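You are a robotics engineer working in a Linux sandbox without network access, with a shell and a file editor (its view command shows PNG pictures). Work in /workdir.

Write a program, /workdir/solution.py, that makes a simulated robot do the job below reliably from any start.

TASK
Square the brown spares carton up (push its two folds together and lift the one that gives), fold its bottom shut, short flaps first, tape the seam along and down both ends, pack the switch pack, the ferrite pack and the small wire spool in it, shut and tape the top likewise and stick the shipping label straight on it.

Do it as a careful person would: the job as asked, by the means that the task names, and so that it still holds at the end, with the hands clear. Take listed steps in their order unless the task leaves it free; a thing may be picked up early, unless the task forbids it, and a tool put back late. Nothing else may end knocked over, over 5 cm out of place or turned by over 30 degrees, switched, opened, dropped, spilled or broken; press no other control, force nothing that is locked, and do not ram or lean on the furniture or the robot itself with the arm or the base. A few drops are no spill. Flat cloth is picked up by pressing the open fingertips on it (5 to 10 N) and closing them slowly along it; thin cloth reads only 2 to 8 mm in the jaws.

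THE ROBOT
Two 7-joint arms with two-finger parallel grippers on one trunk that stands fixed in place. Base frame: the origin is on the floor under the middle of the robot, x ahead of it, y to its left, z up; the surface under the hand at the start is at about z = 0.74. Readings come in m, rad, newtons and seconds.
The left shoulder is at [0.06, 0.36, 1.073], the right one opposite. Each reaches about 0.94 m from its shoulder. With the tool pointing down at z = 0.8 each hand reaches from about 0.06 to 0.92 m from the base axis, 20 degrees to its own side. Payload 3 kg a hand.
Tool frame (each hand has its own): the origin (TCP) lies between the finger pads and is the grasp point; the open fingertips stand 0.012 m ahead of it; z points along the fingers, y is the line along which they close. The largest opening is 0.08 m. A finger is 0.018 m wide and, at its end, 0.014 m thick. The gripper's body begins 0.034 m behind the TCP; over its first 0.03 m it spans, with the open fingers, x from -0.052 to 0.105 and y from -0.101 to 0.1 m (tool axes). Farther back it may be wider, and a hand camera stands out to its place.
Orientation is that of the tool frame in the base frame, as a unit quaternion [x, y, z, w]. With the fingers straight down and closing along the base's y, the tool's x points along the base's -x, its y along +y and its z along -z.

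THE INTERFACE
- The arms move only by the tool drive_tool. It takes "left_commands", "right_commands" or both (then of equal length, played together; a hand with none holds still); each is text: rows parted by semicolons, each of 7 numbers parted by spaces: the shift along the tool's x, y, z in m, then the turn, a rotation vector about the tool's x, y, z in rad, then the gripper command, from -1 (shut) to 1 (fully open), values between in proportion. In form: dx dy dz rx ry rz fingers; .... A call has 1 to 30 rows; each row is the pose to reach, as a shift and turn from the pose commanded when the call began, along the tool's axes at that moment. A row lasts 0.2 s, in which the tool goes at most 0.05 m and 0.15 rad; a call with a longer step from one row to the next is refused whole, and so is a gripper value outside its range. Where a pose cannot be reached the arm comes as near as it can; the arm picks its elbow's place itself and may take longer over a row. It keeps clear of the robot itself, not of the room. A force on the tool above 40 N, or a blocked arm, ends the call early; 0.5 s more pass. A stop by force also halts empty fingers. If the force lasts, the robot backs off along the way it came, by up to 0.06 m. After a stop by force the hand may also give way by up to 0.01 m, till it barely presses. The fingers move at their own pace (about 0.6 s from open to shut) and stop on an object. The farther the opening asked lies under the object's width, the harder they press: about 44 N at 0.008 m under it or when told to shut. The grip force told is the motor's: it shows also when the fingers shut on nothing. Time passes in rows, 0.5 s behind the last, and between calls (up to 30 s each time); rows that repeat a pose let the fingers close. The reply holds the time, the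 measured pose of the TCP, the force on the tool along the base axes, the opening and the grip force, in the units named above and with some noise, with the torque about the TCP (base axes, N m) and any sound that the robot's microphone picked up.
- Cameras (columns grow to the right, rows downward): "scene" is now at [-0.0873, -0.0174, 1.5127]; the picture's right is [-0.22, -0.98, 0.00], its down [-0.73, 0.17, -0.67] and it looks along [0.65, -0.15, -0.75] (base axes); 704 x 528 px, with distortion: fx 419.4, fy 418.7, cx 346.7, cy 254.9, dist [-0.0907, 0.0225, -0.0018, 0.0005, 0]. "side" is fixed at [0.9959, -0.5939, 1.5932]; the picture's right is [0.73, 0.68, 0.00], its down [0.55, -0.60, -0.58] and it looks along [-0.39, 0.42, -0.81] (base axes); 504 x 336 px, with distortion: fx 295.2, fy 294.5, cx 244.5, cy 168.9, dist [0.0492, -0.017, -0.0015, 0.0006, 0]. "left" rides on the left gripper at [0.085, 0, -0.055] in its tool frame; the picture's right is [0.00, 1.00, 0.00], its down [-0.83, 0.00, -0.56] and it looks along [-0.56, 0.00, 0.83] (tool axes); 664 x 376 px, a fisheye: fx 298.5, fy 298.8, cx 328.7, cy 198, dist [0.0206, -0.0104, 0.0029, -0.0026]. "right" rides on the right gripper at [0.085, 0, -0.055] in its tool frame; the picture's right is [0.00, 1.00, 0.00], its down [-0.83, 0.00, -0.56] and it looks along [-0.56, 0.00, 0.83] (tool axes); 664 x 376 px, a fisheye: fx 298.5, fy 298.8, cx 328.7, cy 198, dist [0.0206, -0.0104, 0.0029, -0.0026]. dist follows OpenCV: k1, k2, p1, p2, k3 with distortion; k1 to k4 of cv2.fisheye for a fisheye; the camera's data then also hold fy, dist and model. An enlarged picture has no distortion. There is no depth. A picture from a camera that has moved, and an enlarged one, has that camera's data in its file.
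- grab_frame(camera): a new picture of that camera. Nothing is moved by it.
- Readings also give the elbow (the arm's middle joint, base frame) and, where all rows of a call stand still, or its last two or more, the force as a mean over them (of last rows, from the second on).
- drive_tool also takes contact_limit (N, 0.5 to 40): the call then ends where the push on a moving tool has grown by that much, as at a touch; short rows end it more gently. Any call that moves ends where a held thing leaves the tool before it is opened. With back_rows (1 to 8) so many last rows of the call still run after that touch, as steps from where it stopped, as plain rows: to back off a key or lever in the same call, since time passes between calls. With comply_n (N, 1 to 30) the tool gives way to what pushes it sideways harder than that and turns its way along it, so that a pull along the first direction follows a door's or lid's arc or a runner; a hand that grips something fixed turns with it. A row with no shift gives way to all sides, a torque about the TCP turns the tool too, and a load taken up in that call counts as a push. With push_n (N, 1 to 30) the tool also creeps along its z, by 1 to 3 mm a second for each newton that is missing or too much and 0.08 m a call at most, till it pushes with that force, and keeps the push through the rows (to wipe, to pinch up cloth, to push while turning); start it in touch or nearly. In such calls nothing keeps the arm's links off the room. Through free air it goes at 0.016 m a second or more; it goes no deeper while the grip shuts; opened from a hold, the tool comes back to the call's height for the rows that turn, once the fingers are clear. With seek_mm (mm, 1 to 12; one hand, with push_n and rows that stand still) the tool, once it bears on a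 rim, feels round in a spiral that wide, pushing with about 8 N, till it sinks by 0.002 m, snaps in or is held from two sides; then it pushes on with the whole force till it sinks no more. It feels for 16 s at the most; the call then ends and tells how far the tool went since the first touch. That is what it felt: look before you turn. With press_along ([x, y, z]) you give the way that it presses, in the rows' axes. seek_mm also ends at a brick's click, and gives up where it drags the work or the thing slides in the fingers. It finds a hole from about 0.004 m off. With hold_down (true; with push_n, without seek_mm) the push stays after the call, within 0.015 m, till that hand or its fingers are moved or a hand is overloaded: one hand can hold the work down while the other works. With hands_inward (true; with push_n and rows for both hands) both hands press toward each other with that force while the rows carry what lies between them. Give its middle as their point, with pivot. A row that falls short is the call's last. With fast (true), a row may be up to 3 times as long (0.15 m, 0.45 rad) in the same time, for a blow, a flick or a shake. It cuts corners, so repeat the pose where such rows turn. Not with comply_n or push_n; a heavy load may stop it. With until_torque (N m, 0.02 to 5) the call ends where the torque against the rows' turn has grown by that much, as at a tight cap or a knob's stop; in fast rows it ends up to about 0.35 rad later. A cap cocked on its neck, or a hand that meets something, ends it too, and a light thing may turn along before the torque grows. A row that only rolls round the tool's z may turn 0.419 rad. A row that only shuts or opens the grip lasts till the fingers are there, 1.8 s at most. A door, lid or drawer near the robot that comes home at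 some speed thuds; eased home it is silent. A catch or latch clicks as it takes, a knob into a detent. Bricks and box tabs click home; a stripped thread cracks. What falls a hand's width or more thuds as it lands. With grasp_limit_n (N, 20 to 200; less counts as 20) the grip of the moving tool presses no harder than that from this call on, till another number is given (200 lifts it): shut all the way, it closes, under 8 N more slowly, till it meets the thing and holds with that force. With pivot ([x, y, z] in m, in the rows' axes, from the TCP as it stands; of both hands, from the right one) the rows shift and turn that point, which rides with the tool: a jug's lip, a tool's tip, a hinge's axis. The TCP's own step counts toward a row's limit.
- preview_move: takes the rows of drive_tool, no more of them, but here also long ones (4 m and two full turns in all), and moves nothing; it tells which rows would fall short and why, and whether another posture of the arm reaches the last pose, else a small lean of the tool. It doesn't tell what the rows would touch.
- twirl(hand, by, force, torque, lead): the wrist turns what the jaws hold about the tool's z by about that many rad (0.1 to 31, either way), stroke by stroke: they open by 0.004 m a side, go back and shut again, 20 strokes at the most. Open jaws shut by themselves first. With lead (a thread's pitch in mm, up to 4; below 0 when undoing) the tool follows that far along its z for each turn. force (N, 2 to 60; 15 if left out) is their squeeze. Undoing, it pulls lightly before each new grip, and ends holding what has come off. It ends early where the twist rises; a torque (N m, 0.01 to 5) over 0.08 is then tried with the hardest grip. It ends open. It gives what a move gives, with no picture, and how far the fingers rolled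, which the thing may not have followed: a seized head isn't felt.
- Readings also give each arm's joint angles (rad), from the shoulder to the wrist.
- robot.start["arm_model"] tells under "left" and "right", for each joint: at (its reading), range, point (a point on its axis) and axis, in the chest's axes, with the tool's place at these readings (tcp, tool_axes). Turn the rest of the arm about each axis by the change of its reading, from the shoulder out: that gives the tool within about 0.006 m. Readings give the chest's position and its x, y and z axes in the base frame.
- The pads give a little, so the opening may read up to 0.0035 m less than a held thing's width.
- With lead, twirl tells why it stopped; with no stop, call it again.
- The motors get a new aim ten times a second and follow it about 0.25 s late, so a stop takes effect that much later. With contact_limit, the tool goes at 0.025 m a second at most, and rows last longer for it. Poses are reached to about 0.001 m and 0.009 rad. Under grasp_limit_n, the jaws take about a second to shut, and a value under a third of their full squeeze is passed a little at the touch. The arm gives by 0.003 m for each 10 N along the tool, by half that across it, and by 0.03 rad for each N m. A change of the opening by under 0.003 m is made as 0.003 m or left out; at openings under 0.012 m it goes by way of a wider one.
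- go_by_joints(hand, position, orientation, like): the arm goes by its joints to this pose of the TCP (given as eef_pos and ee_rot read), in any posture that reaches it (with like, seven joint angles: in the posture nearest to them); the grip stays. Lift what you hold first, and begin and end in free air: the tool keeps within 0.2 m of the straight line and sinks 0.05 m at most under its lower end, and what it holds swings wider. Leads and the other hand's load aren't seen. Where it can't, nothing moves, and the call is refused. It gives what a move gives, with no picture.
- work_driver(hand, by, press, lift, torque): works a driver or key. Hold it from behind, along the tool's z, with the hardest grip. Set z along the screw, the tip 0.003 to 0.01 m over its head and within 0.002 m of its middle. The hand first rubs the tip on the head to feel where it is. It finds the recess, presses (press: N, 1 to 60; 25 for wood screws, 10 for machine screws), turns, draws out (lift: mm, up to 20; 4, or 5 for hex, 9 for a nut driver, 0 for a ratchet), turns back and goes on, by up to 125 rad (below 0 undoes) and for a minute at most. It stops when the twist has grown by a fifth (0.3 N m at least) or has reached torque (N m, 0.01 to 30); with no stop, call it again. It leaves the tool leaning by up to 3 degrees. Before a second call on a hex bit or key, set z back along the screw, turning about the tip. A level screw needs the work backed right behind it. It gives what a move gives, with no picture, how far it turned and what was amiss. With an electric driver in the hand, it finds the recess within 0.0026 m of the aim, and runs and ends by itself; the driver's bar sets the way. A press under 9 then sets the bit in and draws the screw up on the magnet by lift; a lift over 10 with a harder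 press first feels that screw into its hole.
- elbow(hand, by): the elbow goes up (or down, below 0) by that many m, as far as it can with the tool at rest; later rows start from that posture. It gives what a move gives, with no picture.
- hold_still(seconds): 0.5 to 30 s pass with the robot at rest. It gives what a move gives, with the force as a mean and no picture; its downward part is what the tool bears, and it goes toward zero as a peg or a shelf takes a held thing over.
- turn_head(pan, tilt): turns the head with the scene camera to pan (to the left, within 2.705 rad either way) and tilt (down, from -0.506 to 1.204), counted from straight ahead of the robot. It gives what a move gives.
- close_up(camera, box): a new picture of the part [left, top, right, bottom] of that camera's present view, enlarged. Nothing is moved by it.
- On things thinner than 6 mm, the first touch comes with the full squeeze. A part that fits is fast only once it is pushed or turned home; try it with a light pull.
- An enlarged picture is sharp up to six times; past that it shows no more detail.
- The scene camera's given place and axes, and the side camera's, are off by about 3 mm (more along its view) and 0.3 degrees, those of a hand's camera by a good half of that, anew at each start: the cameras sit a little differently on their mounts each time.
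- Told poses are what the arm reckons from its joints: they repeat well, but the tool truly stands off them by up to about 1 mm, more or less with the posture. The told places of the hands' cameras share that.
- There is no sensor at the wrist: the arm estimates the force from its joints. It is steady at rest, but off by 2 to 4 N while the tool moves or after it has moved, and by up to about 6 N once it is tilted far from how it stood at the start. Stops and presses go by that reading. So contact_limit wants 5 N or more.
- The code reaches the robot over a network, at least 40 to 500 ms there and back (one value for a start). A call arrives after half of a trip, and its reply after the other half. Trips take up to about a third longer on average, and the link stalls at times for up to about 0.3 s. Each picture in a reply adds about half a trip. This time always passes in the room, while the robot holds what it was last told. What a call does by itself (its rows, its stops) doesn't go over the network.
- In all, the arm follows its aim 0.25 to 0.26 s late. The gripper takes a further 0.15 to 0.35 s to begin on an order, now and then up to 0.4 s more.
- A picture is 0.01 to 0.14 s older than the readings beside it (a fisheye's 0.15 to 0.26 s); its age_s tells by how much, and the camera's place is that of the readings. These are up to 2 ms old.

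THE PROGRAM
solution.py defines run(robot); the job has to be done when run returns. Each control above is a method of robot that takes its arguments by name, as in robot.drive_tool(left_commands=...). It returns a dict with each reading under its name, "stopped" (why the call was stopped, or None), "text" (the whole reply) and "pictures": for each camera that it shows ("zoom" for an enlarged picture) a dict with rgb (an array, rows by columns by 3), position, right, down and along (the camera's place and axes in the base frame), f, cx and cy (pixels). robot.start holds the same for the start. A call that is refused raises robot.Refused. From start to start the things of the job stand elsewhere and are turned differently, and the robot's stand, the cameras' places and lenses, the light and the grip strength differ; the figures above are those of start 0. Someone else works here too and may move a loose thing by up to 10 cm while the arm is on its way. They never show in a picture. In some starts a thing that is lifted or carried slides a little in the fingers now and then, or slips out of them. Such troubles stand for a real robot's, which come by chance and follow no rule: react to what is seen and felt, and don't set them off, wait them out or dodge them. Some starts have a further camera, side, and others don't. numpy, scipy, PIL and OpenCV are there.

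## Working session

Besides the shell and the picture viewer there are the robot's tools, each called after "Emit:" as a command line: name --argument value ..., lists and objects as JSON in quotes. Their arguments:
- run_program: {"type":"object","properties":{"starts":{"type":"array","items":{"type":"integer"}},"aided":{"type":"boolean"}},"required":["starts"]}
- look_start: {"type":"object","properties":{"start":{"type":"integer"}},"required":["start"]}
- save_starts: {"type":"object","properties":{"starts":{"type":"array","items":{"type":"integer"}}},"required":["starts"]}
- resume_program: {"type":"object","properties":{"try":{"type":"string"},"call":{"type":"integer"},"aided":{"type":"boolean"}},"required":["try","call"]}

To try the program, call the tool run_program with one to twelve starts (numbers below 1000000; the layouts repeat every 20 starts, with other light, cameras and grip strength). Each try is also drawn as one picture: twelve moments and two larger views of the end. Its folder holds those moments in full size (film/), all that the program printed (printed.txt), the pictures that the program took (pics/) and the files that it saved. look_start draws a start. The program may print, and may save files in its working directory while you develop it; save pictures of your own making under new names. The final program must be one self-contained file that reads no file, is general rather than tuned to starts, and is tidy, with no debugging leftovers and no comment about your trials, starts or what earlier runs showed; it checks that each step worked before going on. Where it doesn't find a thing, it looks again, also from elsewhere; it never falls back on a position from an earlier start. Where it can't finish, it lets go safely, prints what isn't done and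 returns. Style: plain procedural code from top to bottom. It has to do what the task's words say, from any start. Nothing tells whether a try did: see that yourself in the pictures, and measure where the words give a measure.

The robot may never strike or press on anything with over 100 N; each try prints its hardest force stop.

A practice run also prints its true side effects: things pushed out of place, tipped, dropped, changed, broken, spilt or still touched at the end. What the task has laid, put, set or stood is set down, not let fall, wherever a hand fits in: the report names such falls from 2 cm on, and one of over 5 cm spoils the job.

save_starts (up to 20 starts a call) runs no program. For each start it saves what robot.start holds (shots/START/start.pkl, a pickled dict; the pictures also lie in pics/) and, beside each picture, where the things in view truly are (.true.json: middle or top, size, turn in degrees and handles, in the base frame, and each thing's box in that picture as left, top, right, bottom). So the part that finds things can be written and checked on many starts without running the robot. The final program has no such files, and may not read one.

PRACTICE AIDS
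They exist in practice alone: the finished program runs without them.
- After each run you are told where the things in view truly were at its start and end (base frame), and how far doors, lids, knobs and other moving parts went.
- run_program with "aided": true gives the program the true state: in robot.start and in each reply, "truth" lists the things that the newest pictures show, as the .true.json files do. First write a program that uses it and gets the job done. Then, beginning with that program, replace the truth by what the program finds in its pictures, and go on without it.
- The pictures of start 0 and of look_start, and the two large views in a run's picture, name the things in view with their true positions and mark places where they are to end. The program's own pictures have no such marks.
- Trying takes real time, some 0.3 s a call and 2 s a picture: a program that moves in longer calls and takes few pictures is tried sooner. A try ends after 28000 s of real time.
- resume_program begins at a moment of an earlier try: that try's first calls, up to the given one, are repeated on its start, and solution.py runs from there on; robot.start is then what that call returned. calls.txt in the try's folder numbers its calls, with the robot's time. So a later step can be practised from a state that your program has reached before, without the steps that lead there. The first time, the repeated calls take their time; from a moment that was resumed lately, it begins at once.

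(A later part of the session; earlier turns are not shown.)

Emit:
run_program --starts '[73]' --aided true

```text
start 73: the program ran to its end; ended at 76 s after 52 calls; force stops 0; side effects: none; picture: runs/084_start73/film.png
truly, at the start (base frame, m): brown spares carton middle [0.628, -0.036, 0.742], turned -95.0 degrees; switch pack middle [0.533, 0.183, 0.757], turned -74.0 degrees; brown spares carton inside top [0.589, -0.033, 0.818], turned -95.0 degrees; ferrite pack middle [0.643, 0.172, 0.756], turned 21.0 degrees; small wire spool middle [0.529, 0.293, 0.756], turned 83.0 degrees; shipping label middle [0.741, 0.252, 0.815], turned -84.0 degrees; brown spares carton back wall middle [0.615, -0.185, 0.751], turned to 178.0 degrees (shut 90.0, open 0.0); brown spares carton back bottom flap middle [0.532, -0.178, 0.751], turned to 0.0 degrees (shut 90.0, open 0.0); brown spares carton back top flap middle [0.699, -0.193, 0.751], turned to 0.0 degrees (shut 90.0, open 0.0); brown spares carton left wall middle [0.632, -0.001, 0.748], turned to 2.0 degrees (shut 90.0, open 0.0); brown spares carton front bottom flap middle [0.545, -0.029, 0.742], turned to 0.0 degrees (shut 90.0, open 0.0); brown spares carton front top flap middle [0.712, -0.044, 0.742], turned to 0.0 degrees (shut 90.0, open 0.0); brown spares carton left bottom flap middle [0.552, 0.006, 0.748], turned to 0.0 degrees (shut 90.0, open 0.0); brown spares carton left top flap middle [0.711, -0.008, 0.748], turned to 0.0 degrees (shut 90.0, open 0.0); label feeder middle [0.774, 0.255, 0.777], turned -84.0 degrees; red tape gun middle [0.633, -0.455, 0.769], turned -6.0 degrees
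truly, at the end (base frame, m): brown spares carton middle [0.63, -0.037, 0.742], turned -96.0 degrees; switch pack middle [0.533, 0.183, 0.757], turned -74.0 degrees; brown spares carton inside top [0.591, -0.033, 0.818], turned -96.0 degrees; ferrite pack middle [0.643, 0.172, 0.756], turned 21.0 degrees; small wire spool middle [0.529, 0.293, 0.756], turned 83.0 degrees; shipping label middle [0.623, -0.114, 0.753], turned -96.0 degrees; red tape gun middle [0.633, -0.455, 0.769], turned -6.0 degrees; brown spares carton right bottom flap middle [0.533, -0.213, 0.744], turned to 0.0 degrees (shut 90.0, open 0.0); brown spares carton right wall middle [0.612, -0.221, 0.744], turned to 2.0 degrees (shut 90.0, open 0.0); brown spares carton back bottom flap middle [0.532, -0.178, 0.751], turned to 0.0 degrees (shut 90.0, open 0.0); brown spares carton left bottom flap middle [0.554, 0.006, 0.748], turned to 0.0 degrees (shut 90.0, open 0.0); brown spares carton back wall middle [0.616, -0.186, 0.751], turned to 178.0 degrees (shut 90.0, open 0.0); brown spares carton right top flap middle [0.692, -0.228, 0.744], turned to -0.0 degrees (shut 90.0, open 0.0); brown spares carton front bottom flap middle [0.547, -0.028, 0.742], turned to -0.0 degrees (shut 90.0, open 0.0); brown spares carton left wall middle [0.634, -0.002, 0.748], turned to 2.0 degrees (shut 90.0, open 0.0); brown spares carton back top flap middle [0.699, -0.194, 0.751], turned to 0.4 degrees (shut 90.0, open 0.0)
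truly, parts that move: brown spares carton back wall turns from 90 (shut) to 0 (open) degrees: 178 at the start, 178 to 178 on the way, 178 at the end; brown spares carton back bottom flap turns from 90 (shut) to 0 (open) degrees: 0 at the start, 0 to 0 on the way, 0 at the end; brown spares carton back top flap turns from 90 (shut) to 0 (open) degrees: 0 at the start, 0 to 0.4 on the way, 0.4 at the end; brown spares carton left wall turns from 90 (shut) to 0 (open) degrees: 2 at the start, 2 to 2 on the way, 2 at the end; brown spares carton front bottom flap turns from 90 (shut) to 0 (open) degrees: 0 at the start, 0 to 0 on the way, -0 at the end; brown spares carton front top flap turns from 90 (shut) to 0 (open) degrees: 0 at the start, 0 to 0 on the way, 0 at the end; brown spares carton left bottom flap turns from 90 (shut) to 0 (open) degrees: 0 at the start, 0 to 0 on the way, 0 at the end; brown spares carton left top flap turns from 90 (shut) to 0 (open) degrees: 0 at the start, 0 to 0 on the way, 0 at the end
(array([-0.0005, -0.0032,  0.0025]), np.float64(-90.82216888284913), 2)
```

```bash
cd /workdir; ls; ls dev; wc -l dev/p1_motion.py dev/p2_vision.py dev/p3_job.py; cat mk2.sh; cat dev/r1.py; cat dev/dry2.py
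```

```text
dev
last.sh
mk.sh
mk2.sh
pics
runs
shots
sl.sh
solution.py
start0
tl.sh
tr.sh
aided.py
caps.py
dbg.py
dry.py
dry2.py
e1.py
e10.py
e11.py
e12.py
e13.py
e14.py
e15.py
e16.py
e17.py
e18.py
e19.py
e2.py
e20.py
e21.py
e22.py
e23.py
e24.py
e25.py
e26.py
e27.py
e28.py
e29.py
e3.py
e30.py
e31.py
e32.py
e33.py
e34.py
e35.py
e36.py
e37.py
e38.py
e4.py
e5.py
e6.py
e7.py
e8.py
e9.py
ed.py
fitik.py
fitik2.py
kin.py
lib0.py
old
p1_motion.py
p2_vision.py
p3_job.py
pv.py
r1.py
rect.py
sheet.py
steps.py
study1.py
t1.py
t10.py
t11.py
t12.py
t13.py
t14.py
t15.py
t16.py
t17.py
t2.py
t20.py
t21.py
t22.py
t23.py
t24.py
t25.py
t26.py
t27.py
t28.py
t29.py
t3.py
t30.py
t31.py
t32.py
t33.py
t34.py
t35.py
t36.py
t37.py
t38.py
t39.py
t4.py
t40.py
t5.py
t6.py
t7.py
t8.py
t9.py
util.py
vutil.py
x1.py
x10.py
x11.py
x12.py
x2.py
x3.py
x4.py
x5.py
x6.py
x7.py
x8.py
x9.py
  397 dev/p1_motion.py
  352 dev/p2_vision.py
  833 dev/p3_job.py
 1582 total
#!/bin/bash
# mk2.sh exp.py ["python tail"]
cd /workdir; cat dev/p1_motion.py dev/p2_vision.py dev/p3_job.py dev/aided.py dev/dbg.py dev/$1 > solution.py
echo "$2" >> solution.py
python3 -c "import ast;ast.parse(open('solution.py').read())"


def logged(f):
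    def g(*a):
        print('== %s %s #%d t=%.0f'%(f.__name__,a[0] if a and isinstance(a[0],str) else '',D['n'],state['reply']['clock'])); return f(*a)
    g.__name__=f.__name__; return g
for _n in 'make_room push_folds stand_up square_up spread_long_flaps crease_short_flaps fold_long_flaps lay_tape put_gun_back recover_gun turn_gun_over carry_gun_home let_go lay_label draw_clear'.split(): globals()[_n]=logged(globals()[_n])
FIRST,LAST=0,99
def before(): pass
def run(robot):
    begin(robot)
    try:
        before()
        for i,(what,f,*a) in list(enumerate(STEPS))[FIRST:LAST]:
            print('STEP',i,what,'#%d'%D['n'])
            if not attempt(f,*a): _print('GAVE UP at',i,what); break
        attempt(let_go); note('end')
    except Exception as e:
        import traceback; print(traceback.format_exc()[-900:]); _print('CRASH',repr(e)[:200]); note('fail')
# kinematic dry run of the whole job over the saved layouts
import sys,pickle,numpy as np,json,glob,time,inspect
from util import starttruth
def load(files=('p1_motion.py','p2_vision.py','p3_job.py','aided.py','dbg.py','r1.py')):
    ns={}; exec('\n'.join(open('/workdir/dev/'+f).read() for f in files),ns); ns['D']['dry']=1; return ns
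SKIP=('drive_tool','call','play','go','move','<lambda>','set_grips','bear_down','rise','bring','easiest','come_to','release','take_hold','g')
def caller():
    f=sys._getframe(2); n=[]
    while f: n.append(f.f_code.co_name); f=f.f_back
    return [x for x in n if x not in SKIP][0][:9]+('/b' if 'bring' in n else '')
class Fake:
    Refused=KeyboardInterrupt
    def __init__(s,ns,i):
        s.ns=ns; s.start=pickle.load(open(f'/workdir/shots/{i}/start.pkl','rb')); s.t=0; s.log=[]; s.jumps=0
        s.q={h:np.array(s.start[h+'_joint angles'])[None] for h in ns['HANDS']}; s.cmd={h:s.pose(h) for h in s.q}
    def pose(s,h): T=s.ns['link_frames'](h,s.q[h])[0,7]; return T[:3,3],T[:3,:3]
    def reply(s):
        r={'text':'','stopped':None,'clock':s.t}
        for h in s.q:
            p,R=s.cmd[h]; r.update({h+'_eef_pos':list(p),h+'_ee_rot':list(s.ns['Rotation'].from_matrix(R).as_quat()),h+'_ft_force':[0,0,0],h+'_width':0.003,h+'_grip_force':0,h+'_joint angles':list(s.q[h][0])})
        return r
    def drive_tool(s,**k):
        ns=s.ns; rows={h:np.array([[float(v) for v in r.split()] for r in k[h+'_commands'].split(';')]) for h in s.q if h+'_commands' in k}; c0=dict(s.cmd); lim=ns['state']['limits']; who=caller()
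        for r in rows.values():
            d=np.diff(np.r_[np.zeros((1,7)),r],axis=0); assert np.linalg.norm(d[:,:3],axis=1).max()<0.05,who
        for i in range(len(r)):
            for h,r in rows.items():
                p,R=c0[h]; prev=s.cmd[h][1]; s.cmd[h]=(p+R@r[i,:3],R@ns['Rotation'].from_rotvec(r[i,3:6]).as_matrix())
                assert np.linalg.norm(ns['turn_between'](prev,s.cmd[h][1]))<0.15,who
                q0=s.q[h]; s.q[h],e=ns['reach'](h,s.q[h],s.cmd[h],4); m=np.minimum(s.q[h]-lim[:,0],lim[:,1]-s.q[h])[0]; m[3]=min(m[3],s.q[h][0,3]-0.6)
                a,b=[ns['arm_balls'](x,s.q[x])[0] for x in s.q]; B=ns['BALLS'][:,4]; gap=(np.linalg.norm(a[:,None]-b,axis=-1)-B-B[:,None]).min()
                L=abs(ns['BALLS'][:,0]-3.5)<2; rg=(ns['room_gap']((a if h=='left' else b)[L])-B[L]).min()
                s.log.append((who,h,m.min(),m.argmin()+1,e[0],gap,rg,abs(s.q[h]-q0).max()))
        s.t+=0.2*len(r)+0.9; return s.reply()
    def go_by_joints(s,hand,position,orientation,like):
        s.cmd[hand]=(np.array(position),s.ns['Rotation'].from_quat(orientation).as_matrix()); s.q[hand]=s.ns['reach'](hand,np.array(like)[None],s.cmd[hand],8)[0]; s.t+=4; s.jumps+=1; return s.reply()
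    def hold_still(s,**k): return s.reply()
    turn_head=hold_still
def one(i,verbose=False,last=99,extra=None):
    ns=load(); f=Fake(ns,i); T=starttruth(i); vec=ns['vec']; box,room=ns['box'],ns['room']
    if not verbose: ns['print']=lambda *a:0
    ns['note']=lambda *a,**k:0; ns['begin'](f); c=T['brown spares carton']
    T.setdefault('red tape gun',{'centre':[c['centre'][0]+0.03,c['centre'][1]-0.39,0.769],'yaw':0})
    def find(name,choices,*a):
        t=T['brown spares carton'] if name=='carton' else T.get(name) or T['red '+name]
        room[name]=vec(*t['centre'][:2],t['yaw']+90,2) if name=='carton' else vec(t['centre'][0]+0.037,t['centre'][1]+0.009,t['yaw'],0) if 'gun' in name else vec(*t['centre'][:2],t['yaw']+90*('label' in name)); ns['lies'][name]=choices[0][0]
    def look_for(choices,*a):
        form,g=choices[0]; g=np.array(g,float)
        return g,1,form
    def roll(end,tilt,st):
        for x in st: ns['move']('right',ns['gun_at'](end*(ns['END']-0.004),x[-1],tilt),step=0.007); f.t+=3
        return x[-1],-0.004
    sl=ns['slide']
    def slide(hand,pose,opening,by):
        sl(hand,pose,opening,by)
        if pose[0][2]<0.77: box['foot']=box['foot']+by
    def check(ok,t):
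        if not ok and 'jaws' not in t: print('CHECK',t)
    tw=ns['tape_is_whole']
    ns.update(find=find,look_for=look_for,see_handle=lambda:(-0.008,float(__import__('os').environ.get('TILT',5))),roll_on_wall=roll,slide=slide,check=check,see_inside=lambda n:0,tint_at=lambda p,c,P:np.zeros(P.shape[:-1])+[0,1,1,0])
    ns['state']['pictures']=[0,0]
    for what,step,*a in ns['STEPS'][:last]: step(*a)
    ns['let_go']()
    if extra: extra(ns,f)
    bad={}
    for who,h,m,j,e,gap,rg,dq in f.log:
        for on,key,v,fn in ((m<0.1,h[0]+str(j),m,min),(e>0.002,'miss'+h[0],e,max),(gap<0.025,'gap',gap,min),(rg<0.005,'room'+h[0],rg,min),(dq>0.55,'dq'+h[0],dq,max)):
            if on: k=who+':'+key; bad[k]=fn(bad.get(k,v),v)
    print(i,c['centre'][:2],'t=%.0f'%f.t,' '.join('%s=%.1f%s'%(w[:9],c,'*'*n) for w,c,n in ns['D']['costs'] if c>0.7 and w!='g'),'jumps',f.jumps,'\n    ',' '.join('%s=%.3f'%kv for kv in bad.items()),flush=True)
if __name__=='__main__':
    for i in sys.argv[1:]: one(int(i),len(sys.argv)==2)
```

```bash
cd /workdir; cat dev/p1_motion.py
```

```text
"""Sets up, tapes, packs, closes and labels the brown spares carton with two arms."""
import itertools

import cv2
import numpy as np
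from scipy.optimize import least_squares
from scipy.spatial.transform import Rotation

X, Y, Z = np.eye(3)
HANDS = ('left', 'right')
SIDE = {'left': 1, 'right': -1}
OTHER = {'left': 'right', 'right': 'left'}
TABLE = 0.74

# The carton, from hinge to hinge; its rim stands high while it rests on its top flaps.
HALF_LENGTH, HALF_WIDTH, FLAP, SKIN = 0.1117, 0.0767, 0.075, 0.00175
HIGH_RIM, LOW_RIM, TALL = 0.167, 0.091, 0.169

state = {}  # the robot, its last reply, and what each hand was last told
room = {}   # where the things of the job were last seen
lies = {}   # and in which of their forms they lay
box = {}    # the carton's foot point, axes (x along the seam) and rim height


# ---------------------------------------------------------------- geometry

def vec(*values):
    return np.array(values, float)


def unit(v):
    return np.asarray(v, float) / np.linalg.norm(v)


def rot(axis, degrees):
    return Rotation.from_rotvec(unit(axis) * np.radians(degrees)).as_matrix()


def sincos(degrees):
    return np.sin(np.radians(degrees)), np.cos(np.radians(degrees))


def bearing(v):
    return np.degrees(np.arctan2(v[1], v[0]))


def wrap(angle, period=360):
    return (angle + period / 2) % period - period / 2


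def tool(fingers, closing):
    z = unit(fingers)
    y = unit(closing - z * (closing @ z))
    return np.stack([np.cross(y, z), y, z], 1)


def lean(camera_side, degrees=0, toward=None):
    """Fingers down with the camera on the given side; the wrist then leans toward a level direction."""
    toward = camera_side if toward is None else toward
    return rot(np.cross(Z, toward), degrees) @ tool(-Z, np.cross(-Z, camera_side))


def turn_between(a, b):
    return cv2.Rodrigues(a.T @ b)[0].ravel()


def mix(a, b, share):
    return a[0] + (b[0] - a[0]) * share, a[1] @ cv2.Rodrigues(turn_between(a[1], b[1]) * share)[0]


def shifted(pose, by):
    return pose[0] + by, pose[1]


def up(pose, by):
    return shifted(pose, by * Z)


def back(pose, by):
    return shifted(pose, -by * pose[1][:, 2])


def on_box(*point):
    return box['foot'] + box['axes'] @ vec(*point)


def placed(pose):
    return on_box(*pose[0]), box['axes'] @ pose[1]


# ---------------------------------------------------------------- moving the hands

def check(holds, trouble):
    if not holds:
        raise RuntimeError(trouble)


def call(name, **arguments):
    try:
        reply = getattr(state['robot'], name)(**arguments)
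    except state['robot'].Refused as refusal:
        raise RuntimeError('a move was refused (%s)' % refusal)
    if 'left_eef_pos' in reply:
        state['reply'] = reply
    return reply


def reading(hand, name):
    return np.array(state['reply'][hand + '_' + name])


def pose_of(hand):
    return reading(hand, 'eef_pos'), Rotation.from_quat(reading(hand, 'ee_rot')).as_matrix()


def force(hand):
    return reading(hand, 'ft_force')


def aim(hand):
    return state['aim'][hand]


def play(paths, grips=None, slack=0.008, **options):
    """Drives the hands through their poses, one row a pose."""
    state['grip'].update(grips or {})
    count = max(len(path) for path in paths.values())
    for first in range(0, count, 30):
        commands, ends = {}, {}
        for hand, path in paths.items():
            rows = (path + path[-1:] * count)[first:min(count, first + 30)]
            origin, axes = aim(hand)
            commands[hand + '_commands'] = ';'.join(
                ' '.join('%.5f' % v for v in [*axes.T @ (p - origin), *turn_between(axes, r), state['grip'][hand]])
                for p, r in rows)
            ends[hand] = rows[-1]
        reply = call('drive_tool', **commands, **options)
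        state['aim'].update(ends)
        state['heard'] += ''.join(line for line in reply['text'].split('\n') if 'heard' in line)
        missed = max(np.linalg.norm(aim(hand)[0] - pose_of(hand)[0]) for hand in paths)
        if reply['stopped'] or ('out of reach' in reply['text'] and missed > slack):
            state['aim'].update({hand: pose_of(hand) for hand in HANDS})
            if reply['stopped'] and 'contact_limit' in options and 'left the tool' not in reply['stopped']:
                return reply
            raise RuntimeError('a move ended early (%s)' % (reply['stopped'] or 'out of reach'))
    for hand in paths:
        (point, axes), free = pose_of(hand), np.linalg.norm(force(hand)) < 5.5
        if free and np.linalg.norm(turn_between(aim(hand)[1], axes)) > 0.03:
            state['aim'][hand] = point, axes
        elif 'push_n' in options or (free and np.linalg.norm(aim(hand)[0] - point) > 0.0025):
            state['aim'][hand] = point, aim(hand)[1]
    return reply


def legs(goals, step, turn):
    """The hands' ways with equally many poses each, and the number of steps that each leg takes."""
    count = max(len(way) for way in goals.values())
    ways = {hand: way + way[-1:] * (count - len(way)) for hand, way in goals.items()}
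    steps = [max(max(np.linalg.norm(way[i + 1][0] - way[i][0]) / step,
                     np.linalg.norm(turn_between(way[i][1], way[i + 1][1])) / turn, 1e-6) for way in ways.values())
             for i in range(count - 1)]
    return ways, np.array(steps)


def go(goals, grips=None, step=0.045, **options):
    """Moves the hands together through their lists of poses, easing in and out."""
    ways, steps = legs({hand: [aim(hand)] + way for hand, way in goals.items()}, step, 0.14 * min(1, step / 0.02) ** 0.5)
    ends = np.r_[0, np.cumsum(steps)]
    pace = [0.5] + [1.0] * max(0, int(np.ceil(ends[-1] - 1.2))) + [0.5, 0.2]
    marks = np.cumsum(pace) / sum(pace) * ends[-1]
    leg = np.clip(np.searchsorted(ends, marks) - 1, 0, len(steps) - 1)
    return play({hand: [mix(way[i], way[i + 1], (mark - ends[i]) / steps[i]) for i, mark in zip(leg, marks)]
                 for hand, way in ways.items()}, grips, **options)


def move(hand, *poses, grip=None, **options):
    return go({hand: list(poses)}, None if grip is None else {hand: grip}, **options)


def set_grips(grips, **options):
    return play({hand: [aim(hand)] * 2 for hand in grips}, grips, **options)


def downward(hand):
    return [float(v) for v in aim(hand)[1].T @ -Z]


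def bear_down(hand, newtons):
    """The hand presses down where it is, and keeps pressing till it is next moved."""
    play({hand: [aim(hand)] * 8}, push_n=newtons, press_along=downward(hand), hold_down=True)


def come_to(hand, pose):
    """Goes the last bit of the way to a thing gently; nothing may be met on it."""
    move(hand, pose, contact_limit=12)
    check(np.linalg.norm(pose_of(hand)[0] - pose[0]) < 0.005, 'the %s hand has met something' % hand)


def take_hold(hand, name, least, most, newtons=200):
    set_grips({hand: -1}, grasp_limit_n=newtons)
    check(least < reading(hand, 'width') < most, 'the %s is not in the jaws' % name)
    state['held'] = {hand: (name, aim(hand), reading(hand, 'width'))}


def release(hand, opening):
    state['held'].pop(hand, None)
    set_grips({hand: opening})


# ---------------------------------------------------------------- choosing the arms' postures

# Each link's length, offset and twist (modified Denavit-Hartenberg), and its shape as rods with a radius.
LINKS = [(0, 0.333, 0), (0, 0, -1), (0, 0.316, 1), (0.0825, 0, 1), (-0.0825, 0.384, -1), (0, 0, 1), (0.088, 0, 1)]
SENSE = {'left': vec(-1, 1, -1, -1, -1, -1, -1), 'right': vec(1, 1, 1, -1, 1, -1, 1)}
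RODS = [(0, (0, 0, -.2), (0, 0, -.05), .075), (1, (0, 0, -.06), (0, 0, .06), .075),
        (2, (0, 0, -.22), (0, 0, -.07), .06), (3, (0, 0, -.06), (0, 0, .06), .06), (4, (0, 0, -.31), (0, 0, -.21), .06),
        (4, (0, .08, -.2), (0, .08, -.06), .028), (4, (0, .04, 0), (0, .08, 0), .048), (5, (0, 0, -.03), (0, 0, .012), .048),
        (6, (0, 0, -.04), (0, 0, .07), .044), (7, (0, -.08, -.07), (0, .08, -.07), .028),
        (7, (-.036, 0, -.068), (.094, 0, -.07), .018)]
BALLS = np.array([(link, *p, radius) for link, a, b, radius in RODS
                  for p in np.linspace(a, b, 2 + int(np.linalg.norm(np.subtract(a, b)) / 0.04))])


def link_frames(hand, angles):
    """The frames of the seven links and of the tool, for each row of joint angles."""
    angles = angles * SENSE[hand] + vec(0, 0, 0, 0, 0, np.pi, -SIDE[hand] * np.pi / 4)
    frame, frames = np.eye(4), []
    frame[:3, 3] = 0.06, 0.36 * SIDE[hand], 0.74
    for (length, offset, twist), angle in zip(LINKS, angles.T):
        c, s, level = np.cos(angle), np.sin(angle), 1 - abs(twist)
        link = np.zeros((len(angle), 4, 4))
        link[:, 0, 0], link[:, 0, 1], link[:, 1, 0], link[:, 1, 1] = c, -s, s * level, c * level
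        link[:, 2, 0], link[:, 2, 1] = s * twist, c * twist
        link[:, :3, 2], link[:, :, 3] = (0, -twist, level), (length, -offset * twist, offset * level, 1)
        frame = frame @ link
        frames.append(frame)
    flange = np.eye(4)
    flange[:3, :3], flange[2, 3] = rot(Z, -135 * SIDE[hand]), 0.207
    return np.stack(frames + [frame @ flange], 1)


def reach(hand, angles, pose, rounds):
    """Takes each posture to the pose by the least joint motion, as the arm does; also gives the miss."""
    for _ in range(rounds):
        frames = link_frames(hand, angles)
        tcp = frames[:, 7, :3, 3]
        miss = np.c_[pose[0] - tcp, Rotation.from_matrix(pose[1] @ frames[:, 7, :3, :3].transpose(0, 2, 1)).as_rotvec()]
        axes = frames[:, :7, :3, 2] * SENSE[hand][:, None]
        gain = np.concatenate([np.cross(axes, tcp[:, None] - frames[:, :7, :3, 3]), axes], 2)
        change = (gain @ np.linalg.solve(gain.transpose(0, 2, 1) @ gain + 1e-4 * np.eye(6), miss[..., None]))[..., 0]
        angles = angles + change * np.minimum(1, 0.4 / (abs(change).max(1, keepdims=True) + 1e-9))
    return angles, np.linalg.norm(miss[:, :3], axis=1)


def arm_balls(hand, angles):
    frames = link_frames(hand, angles)[:, BALLS[:, 0].astype(int)]
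    return (frames[..., :3, :3] @ BALLS[:, 1:4, None])[..., 0] + frames[..., :3, 3]


def room_gap(points):
    """How far the points lie from the things on the table, the carton and the instruction board."""
    local = (points - box['foot']) @ box['axes']
    carton = np.linalg.norm(np.maximum(abs(local) - vec(0.12, 0.12, box['top']), 0), axis=-1)
    board = (room['back'] - points[..., 0]) * 0.94 + (points[..., 2] - TABLE) * 0.34
    return np.minimum(np.minimum(points[..., 2] - TABLE - 0.05, carton), np.maximum(board, points[..., 2] - TABLE - 0.27))


def lack(value, wanted):
    return (np.maximum(0, wanted - value) / wanted) ** 2


def follow(hand, angles, way):
    """Follows the way from each posture; gives the postures on it and a cost for all that gets tight."""
    limits = state['limits']
    trail, cost = [], np.zeros((5, len(angles)))
    for pose in way:
        before = angles
        angles, miss = reach(hand, angles, pose, 3)
        margin = np.minimum(angles - limits[:, 0], limits[:, 1] - angles).min(1)
        links = abs(BALLS[:, 0] - 3.5) < 2
        gap = (room_gap(arm_balls(hand, angles)[:, links]) - BALLS[links, 4]).min(1)
        cost = np.maximum(cost, [lack(margin, 0.3) + 4 * lack(margin, 0.15), lack(gap, 0.04), lack(0.9 - abs(angles - before).max(1), 0.6),
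                                 np.minimum(miss / 0.002, 10) ** 2, 0.3 * lack(angles[:, 5] + 0.5, 0.8) + lack(angles[:, 3] - 0.47, 0.5)])
        trail.append(angles)
    return np.array(trail), cost.sum(0)


def postures(hand, pose):
    """The arm's different postures that reach the pose."""
    seeds = np.array([(-0.8 * roll, 0.2, roll, 2.2, twist, 0.9, spin)
                      for roll in np.linspace(-1.8, 1.8, 10) for twist in (-1.3, 0, 1.3) for spin in (-2.6, -0.8, 1.0)])
    angles, miss = reach(hand, seeds, pose, 25)
    limits, found = state['limits'], []
    angles[:, 6] = wrap(angles[:, 6] - limits[6].mean(), 2 * np.pi) + limits[6].mean()
    for q in angles[(miss < 0.001) & (np.minimum(angles - limits[:, 0], limits[:, 1] - angles).min(1) > 0.1)]:
        if all(abs(q - other).max() > 0.15 for other in found):
            found.append(q)
    return np.array(found).reshape(-1, 7)


def dense(goals):
    ways, steps = legs(goals, 0.05, 0.2)
    return {hand: way[:1] + [mix(a, b, share) for a, b, n in zip(way, way[1:], np.ceil(steps).astype(int))
                             for share in np.arange(1, n + 1) / n] for hand, way in ways.items()}


def aloft(pose):
    """The pose raised so that the whole hand clears the carton."""
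    low = min((pose[1] @ vec(*p))[2] for p in [(0, 0, .012), (.11, 0, -.055), (-.052, 0, -.05), (0, .1, -.034), (0, -.1, -.034)])
    return up(pose, max(0, TABLE + max(box['top'], 0.1) + 0.02 - low - pose[0][2]))


def parked(hand, axes):
    return vec(0.45, 0.36 * SIDE[hand] - 0.06, 1.17), axes


def lookout(hand, *point):
    """A pose from which the hand's camera looks in on the carton, drawn toward the shoulder where that is far."""
    point, axes = placed((vec(*point), lean(SIDE[hand] * Y)))
    away = point - vec(0.06, 0.36 * SIDE[hand], point[2])
    return point - unit(away) * max(0, np.linalg.norm(away) - 0.68), axes


def crossing(hand, start, goal, paired):
    """The way over the top; hands that go together turn while they are well apart."""
    start, goal = aloft(start), aloft(goal)
    apart = [shifted(pose, max(0, 0.17 - SIDE[hand] * (pose[0] - box['foot'])[1]) * SIDE[hand] * Y) for pose in (start, goal)]
    return [start] + (apart if paired else []) + [goal]


def plan(goals, alone=False):
    """The least cost of following the ways, and for each hand the posture to begin from (None: as it stands)."""
    work, options = dense(goals), {}
    for hand in HANDS:
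        now = reading(hand, 'joint angles')[None]
        if hand not in goals:
            options[hand] = [(0, None, now)]
            continue
        entry, rest = work[hand][0], parked(hand, work[hand][0][1])
        options[hand] = []
        for angles, start in ((now, aim(hand)), (postures(hand, rest), rest)):
            if len(angles):
                lead = dense({hand: [start] + crossing(hand, start, entry, len(goals) > 1) + [entry]})[hand]
                trail, cost = follow(hand, angles, lead + work[hand])
                cost += 0.02 * abs(trail[-1, :, 2]) + (0 if angles is now else 0.1)
                options[hand] += [(cost[i], None if angles is now else angles[i], trail[-len(work[hand]):, i])
                                  for i in np.argsort(cost)[:10]]
    balls = {hand: [arm_balls(hand, trail[::2]) for _, _, trail in options[hand]] for hand in HANDS}
    best = (np.inf, {})
    for (left, a), (right, b) in itertools.product(*(zip(options[hand], balls[hand]) for hand in HANDS)):
        if left[0] + right[0] < best[0]:
            gaps = np.linalg.norm(a[:, :, None] - b[:, None], axis=-1) - BALLS[:, 4] - BALLS[:, 4, None]
            cost = left[0] + right[0] + (0 if alone else 2 * lack(gaps.min(), 0.05))
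            if cost < best[0]:
                best = cost, {'left': left[1], 'right': right[1]}
    return best


def easiest(goals_for, choices):
    """The first choice whose ways the arms follow with ease, or else the best of them."""
    costs = {}
    for choice in choices:
        costs[choice] = plan(goals_for(*choice))[0]
        if costs[choice] < 0.5:
            break
    return min(costs, key=costs.get)


def by_joints(hand, pose, like):
    call('go_by_joints', hand=hand, position=[float(v) for v in pose[0]], like=[float(v) for v in like],
         orientation=[float(v) for v in Rotation.from_matrix(pose[1]).as_quat()])
    state['aim'][hand] = pose


def rise(hands):
    """Takes the hands straight up till they clear the carton, and on toward their own sides."""
    go({hand: [aloft(aim(hand)), mix(aloft(aim(hand)), parked(hand, aim(hand)[1]), 0.7)] for hand in hands}, slack=0.1)


def bring(goals, grips=None):
    """Brings the hands over the top to the first pose of their ways, in postures that suit the whole ways."""
    starts = plan(goals)[1]
    changed = [hand for hand in goals if starts[hand] is not None]
    if changed:
        rise(goals)
    for hand in changed:
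        by_joints(hand, parked(hand, goals[hand][0][1]), starts[hand])
    go({hand: crossing(hand, aim(hand), way[0], len(goals) > 1) + way[:1] for hand, way in goals.items()}, grips, slack=0.03)


def clear_away(*hands):
    """Takes free hands up and out to their sides, where they hide and hinder nothing."""
    for hand in hands:
        aside = vec(0.4, 0.6 * SIDE[hand], 1.15), lean(-X)
        if np.linalg.norm(aim(hand)[0] - aside[0]) > 0.02:
            rise([hand])
            by_joints(hand, aside, [-0.6, -0.45, 0.0, 2.32, 0.0, 1.27, -0.6])
```

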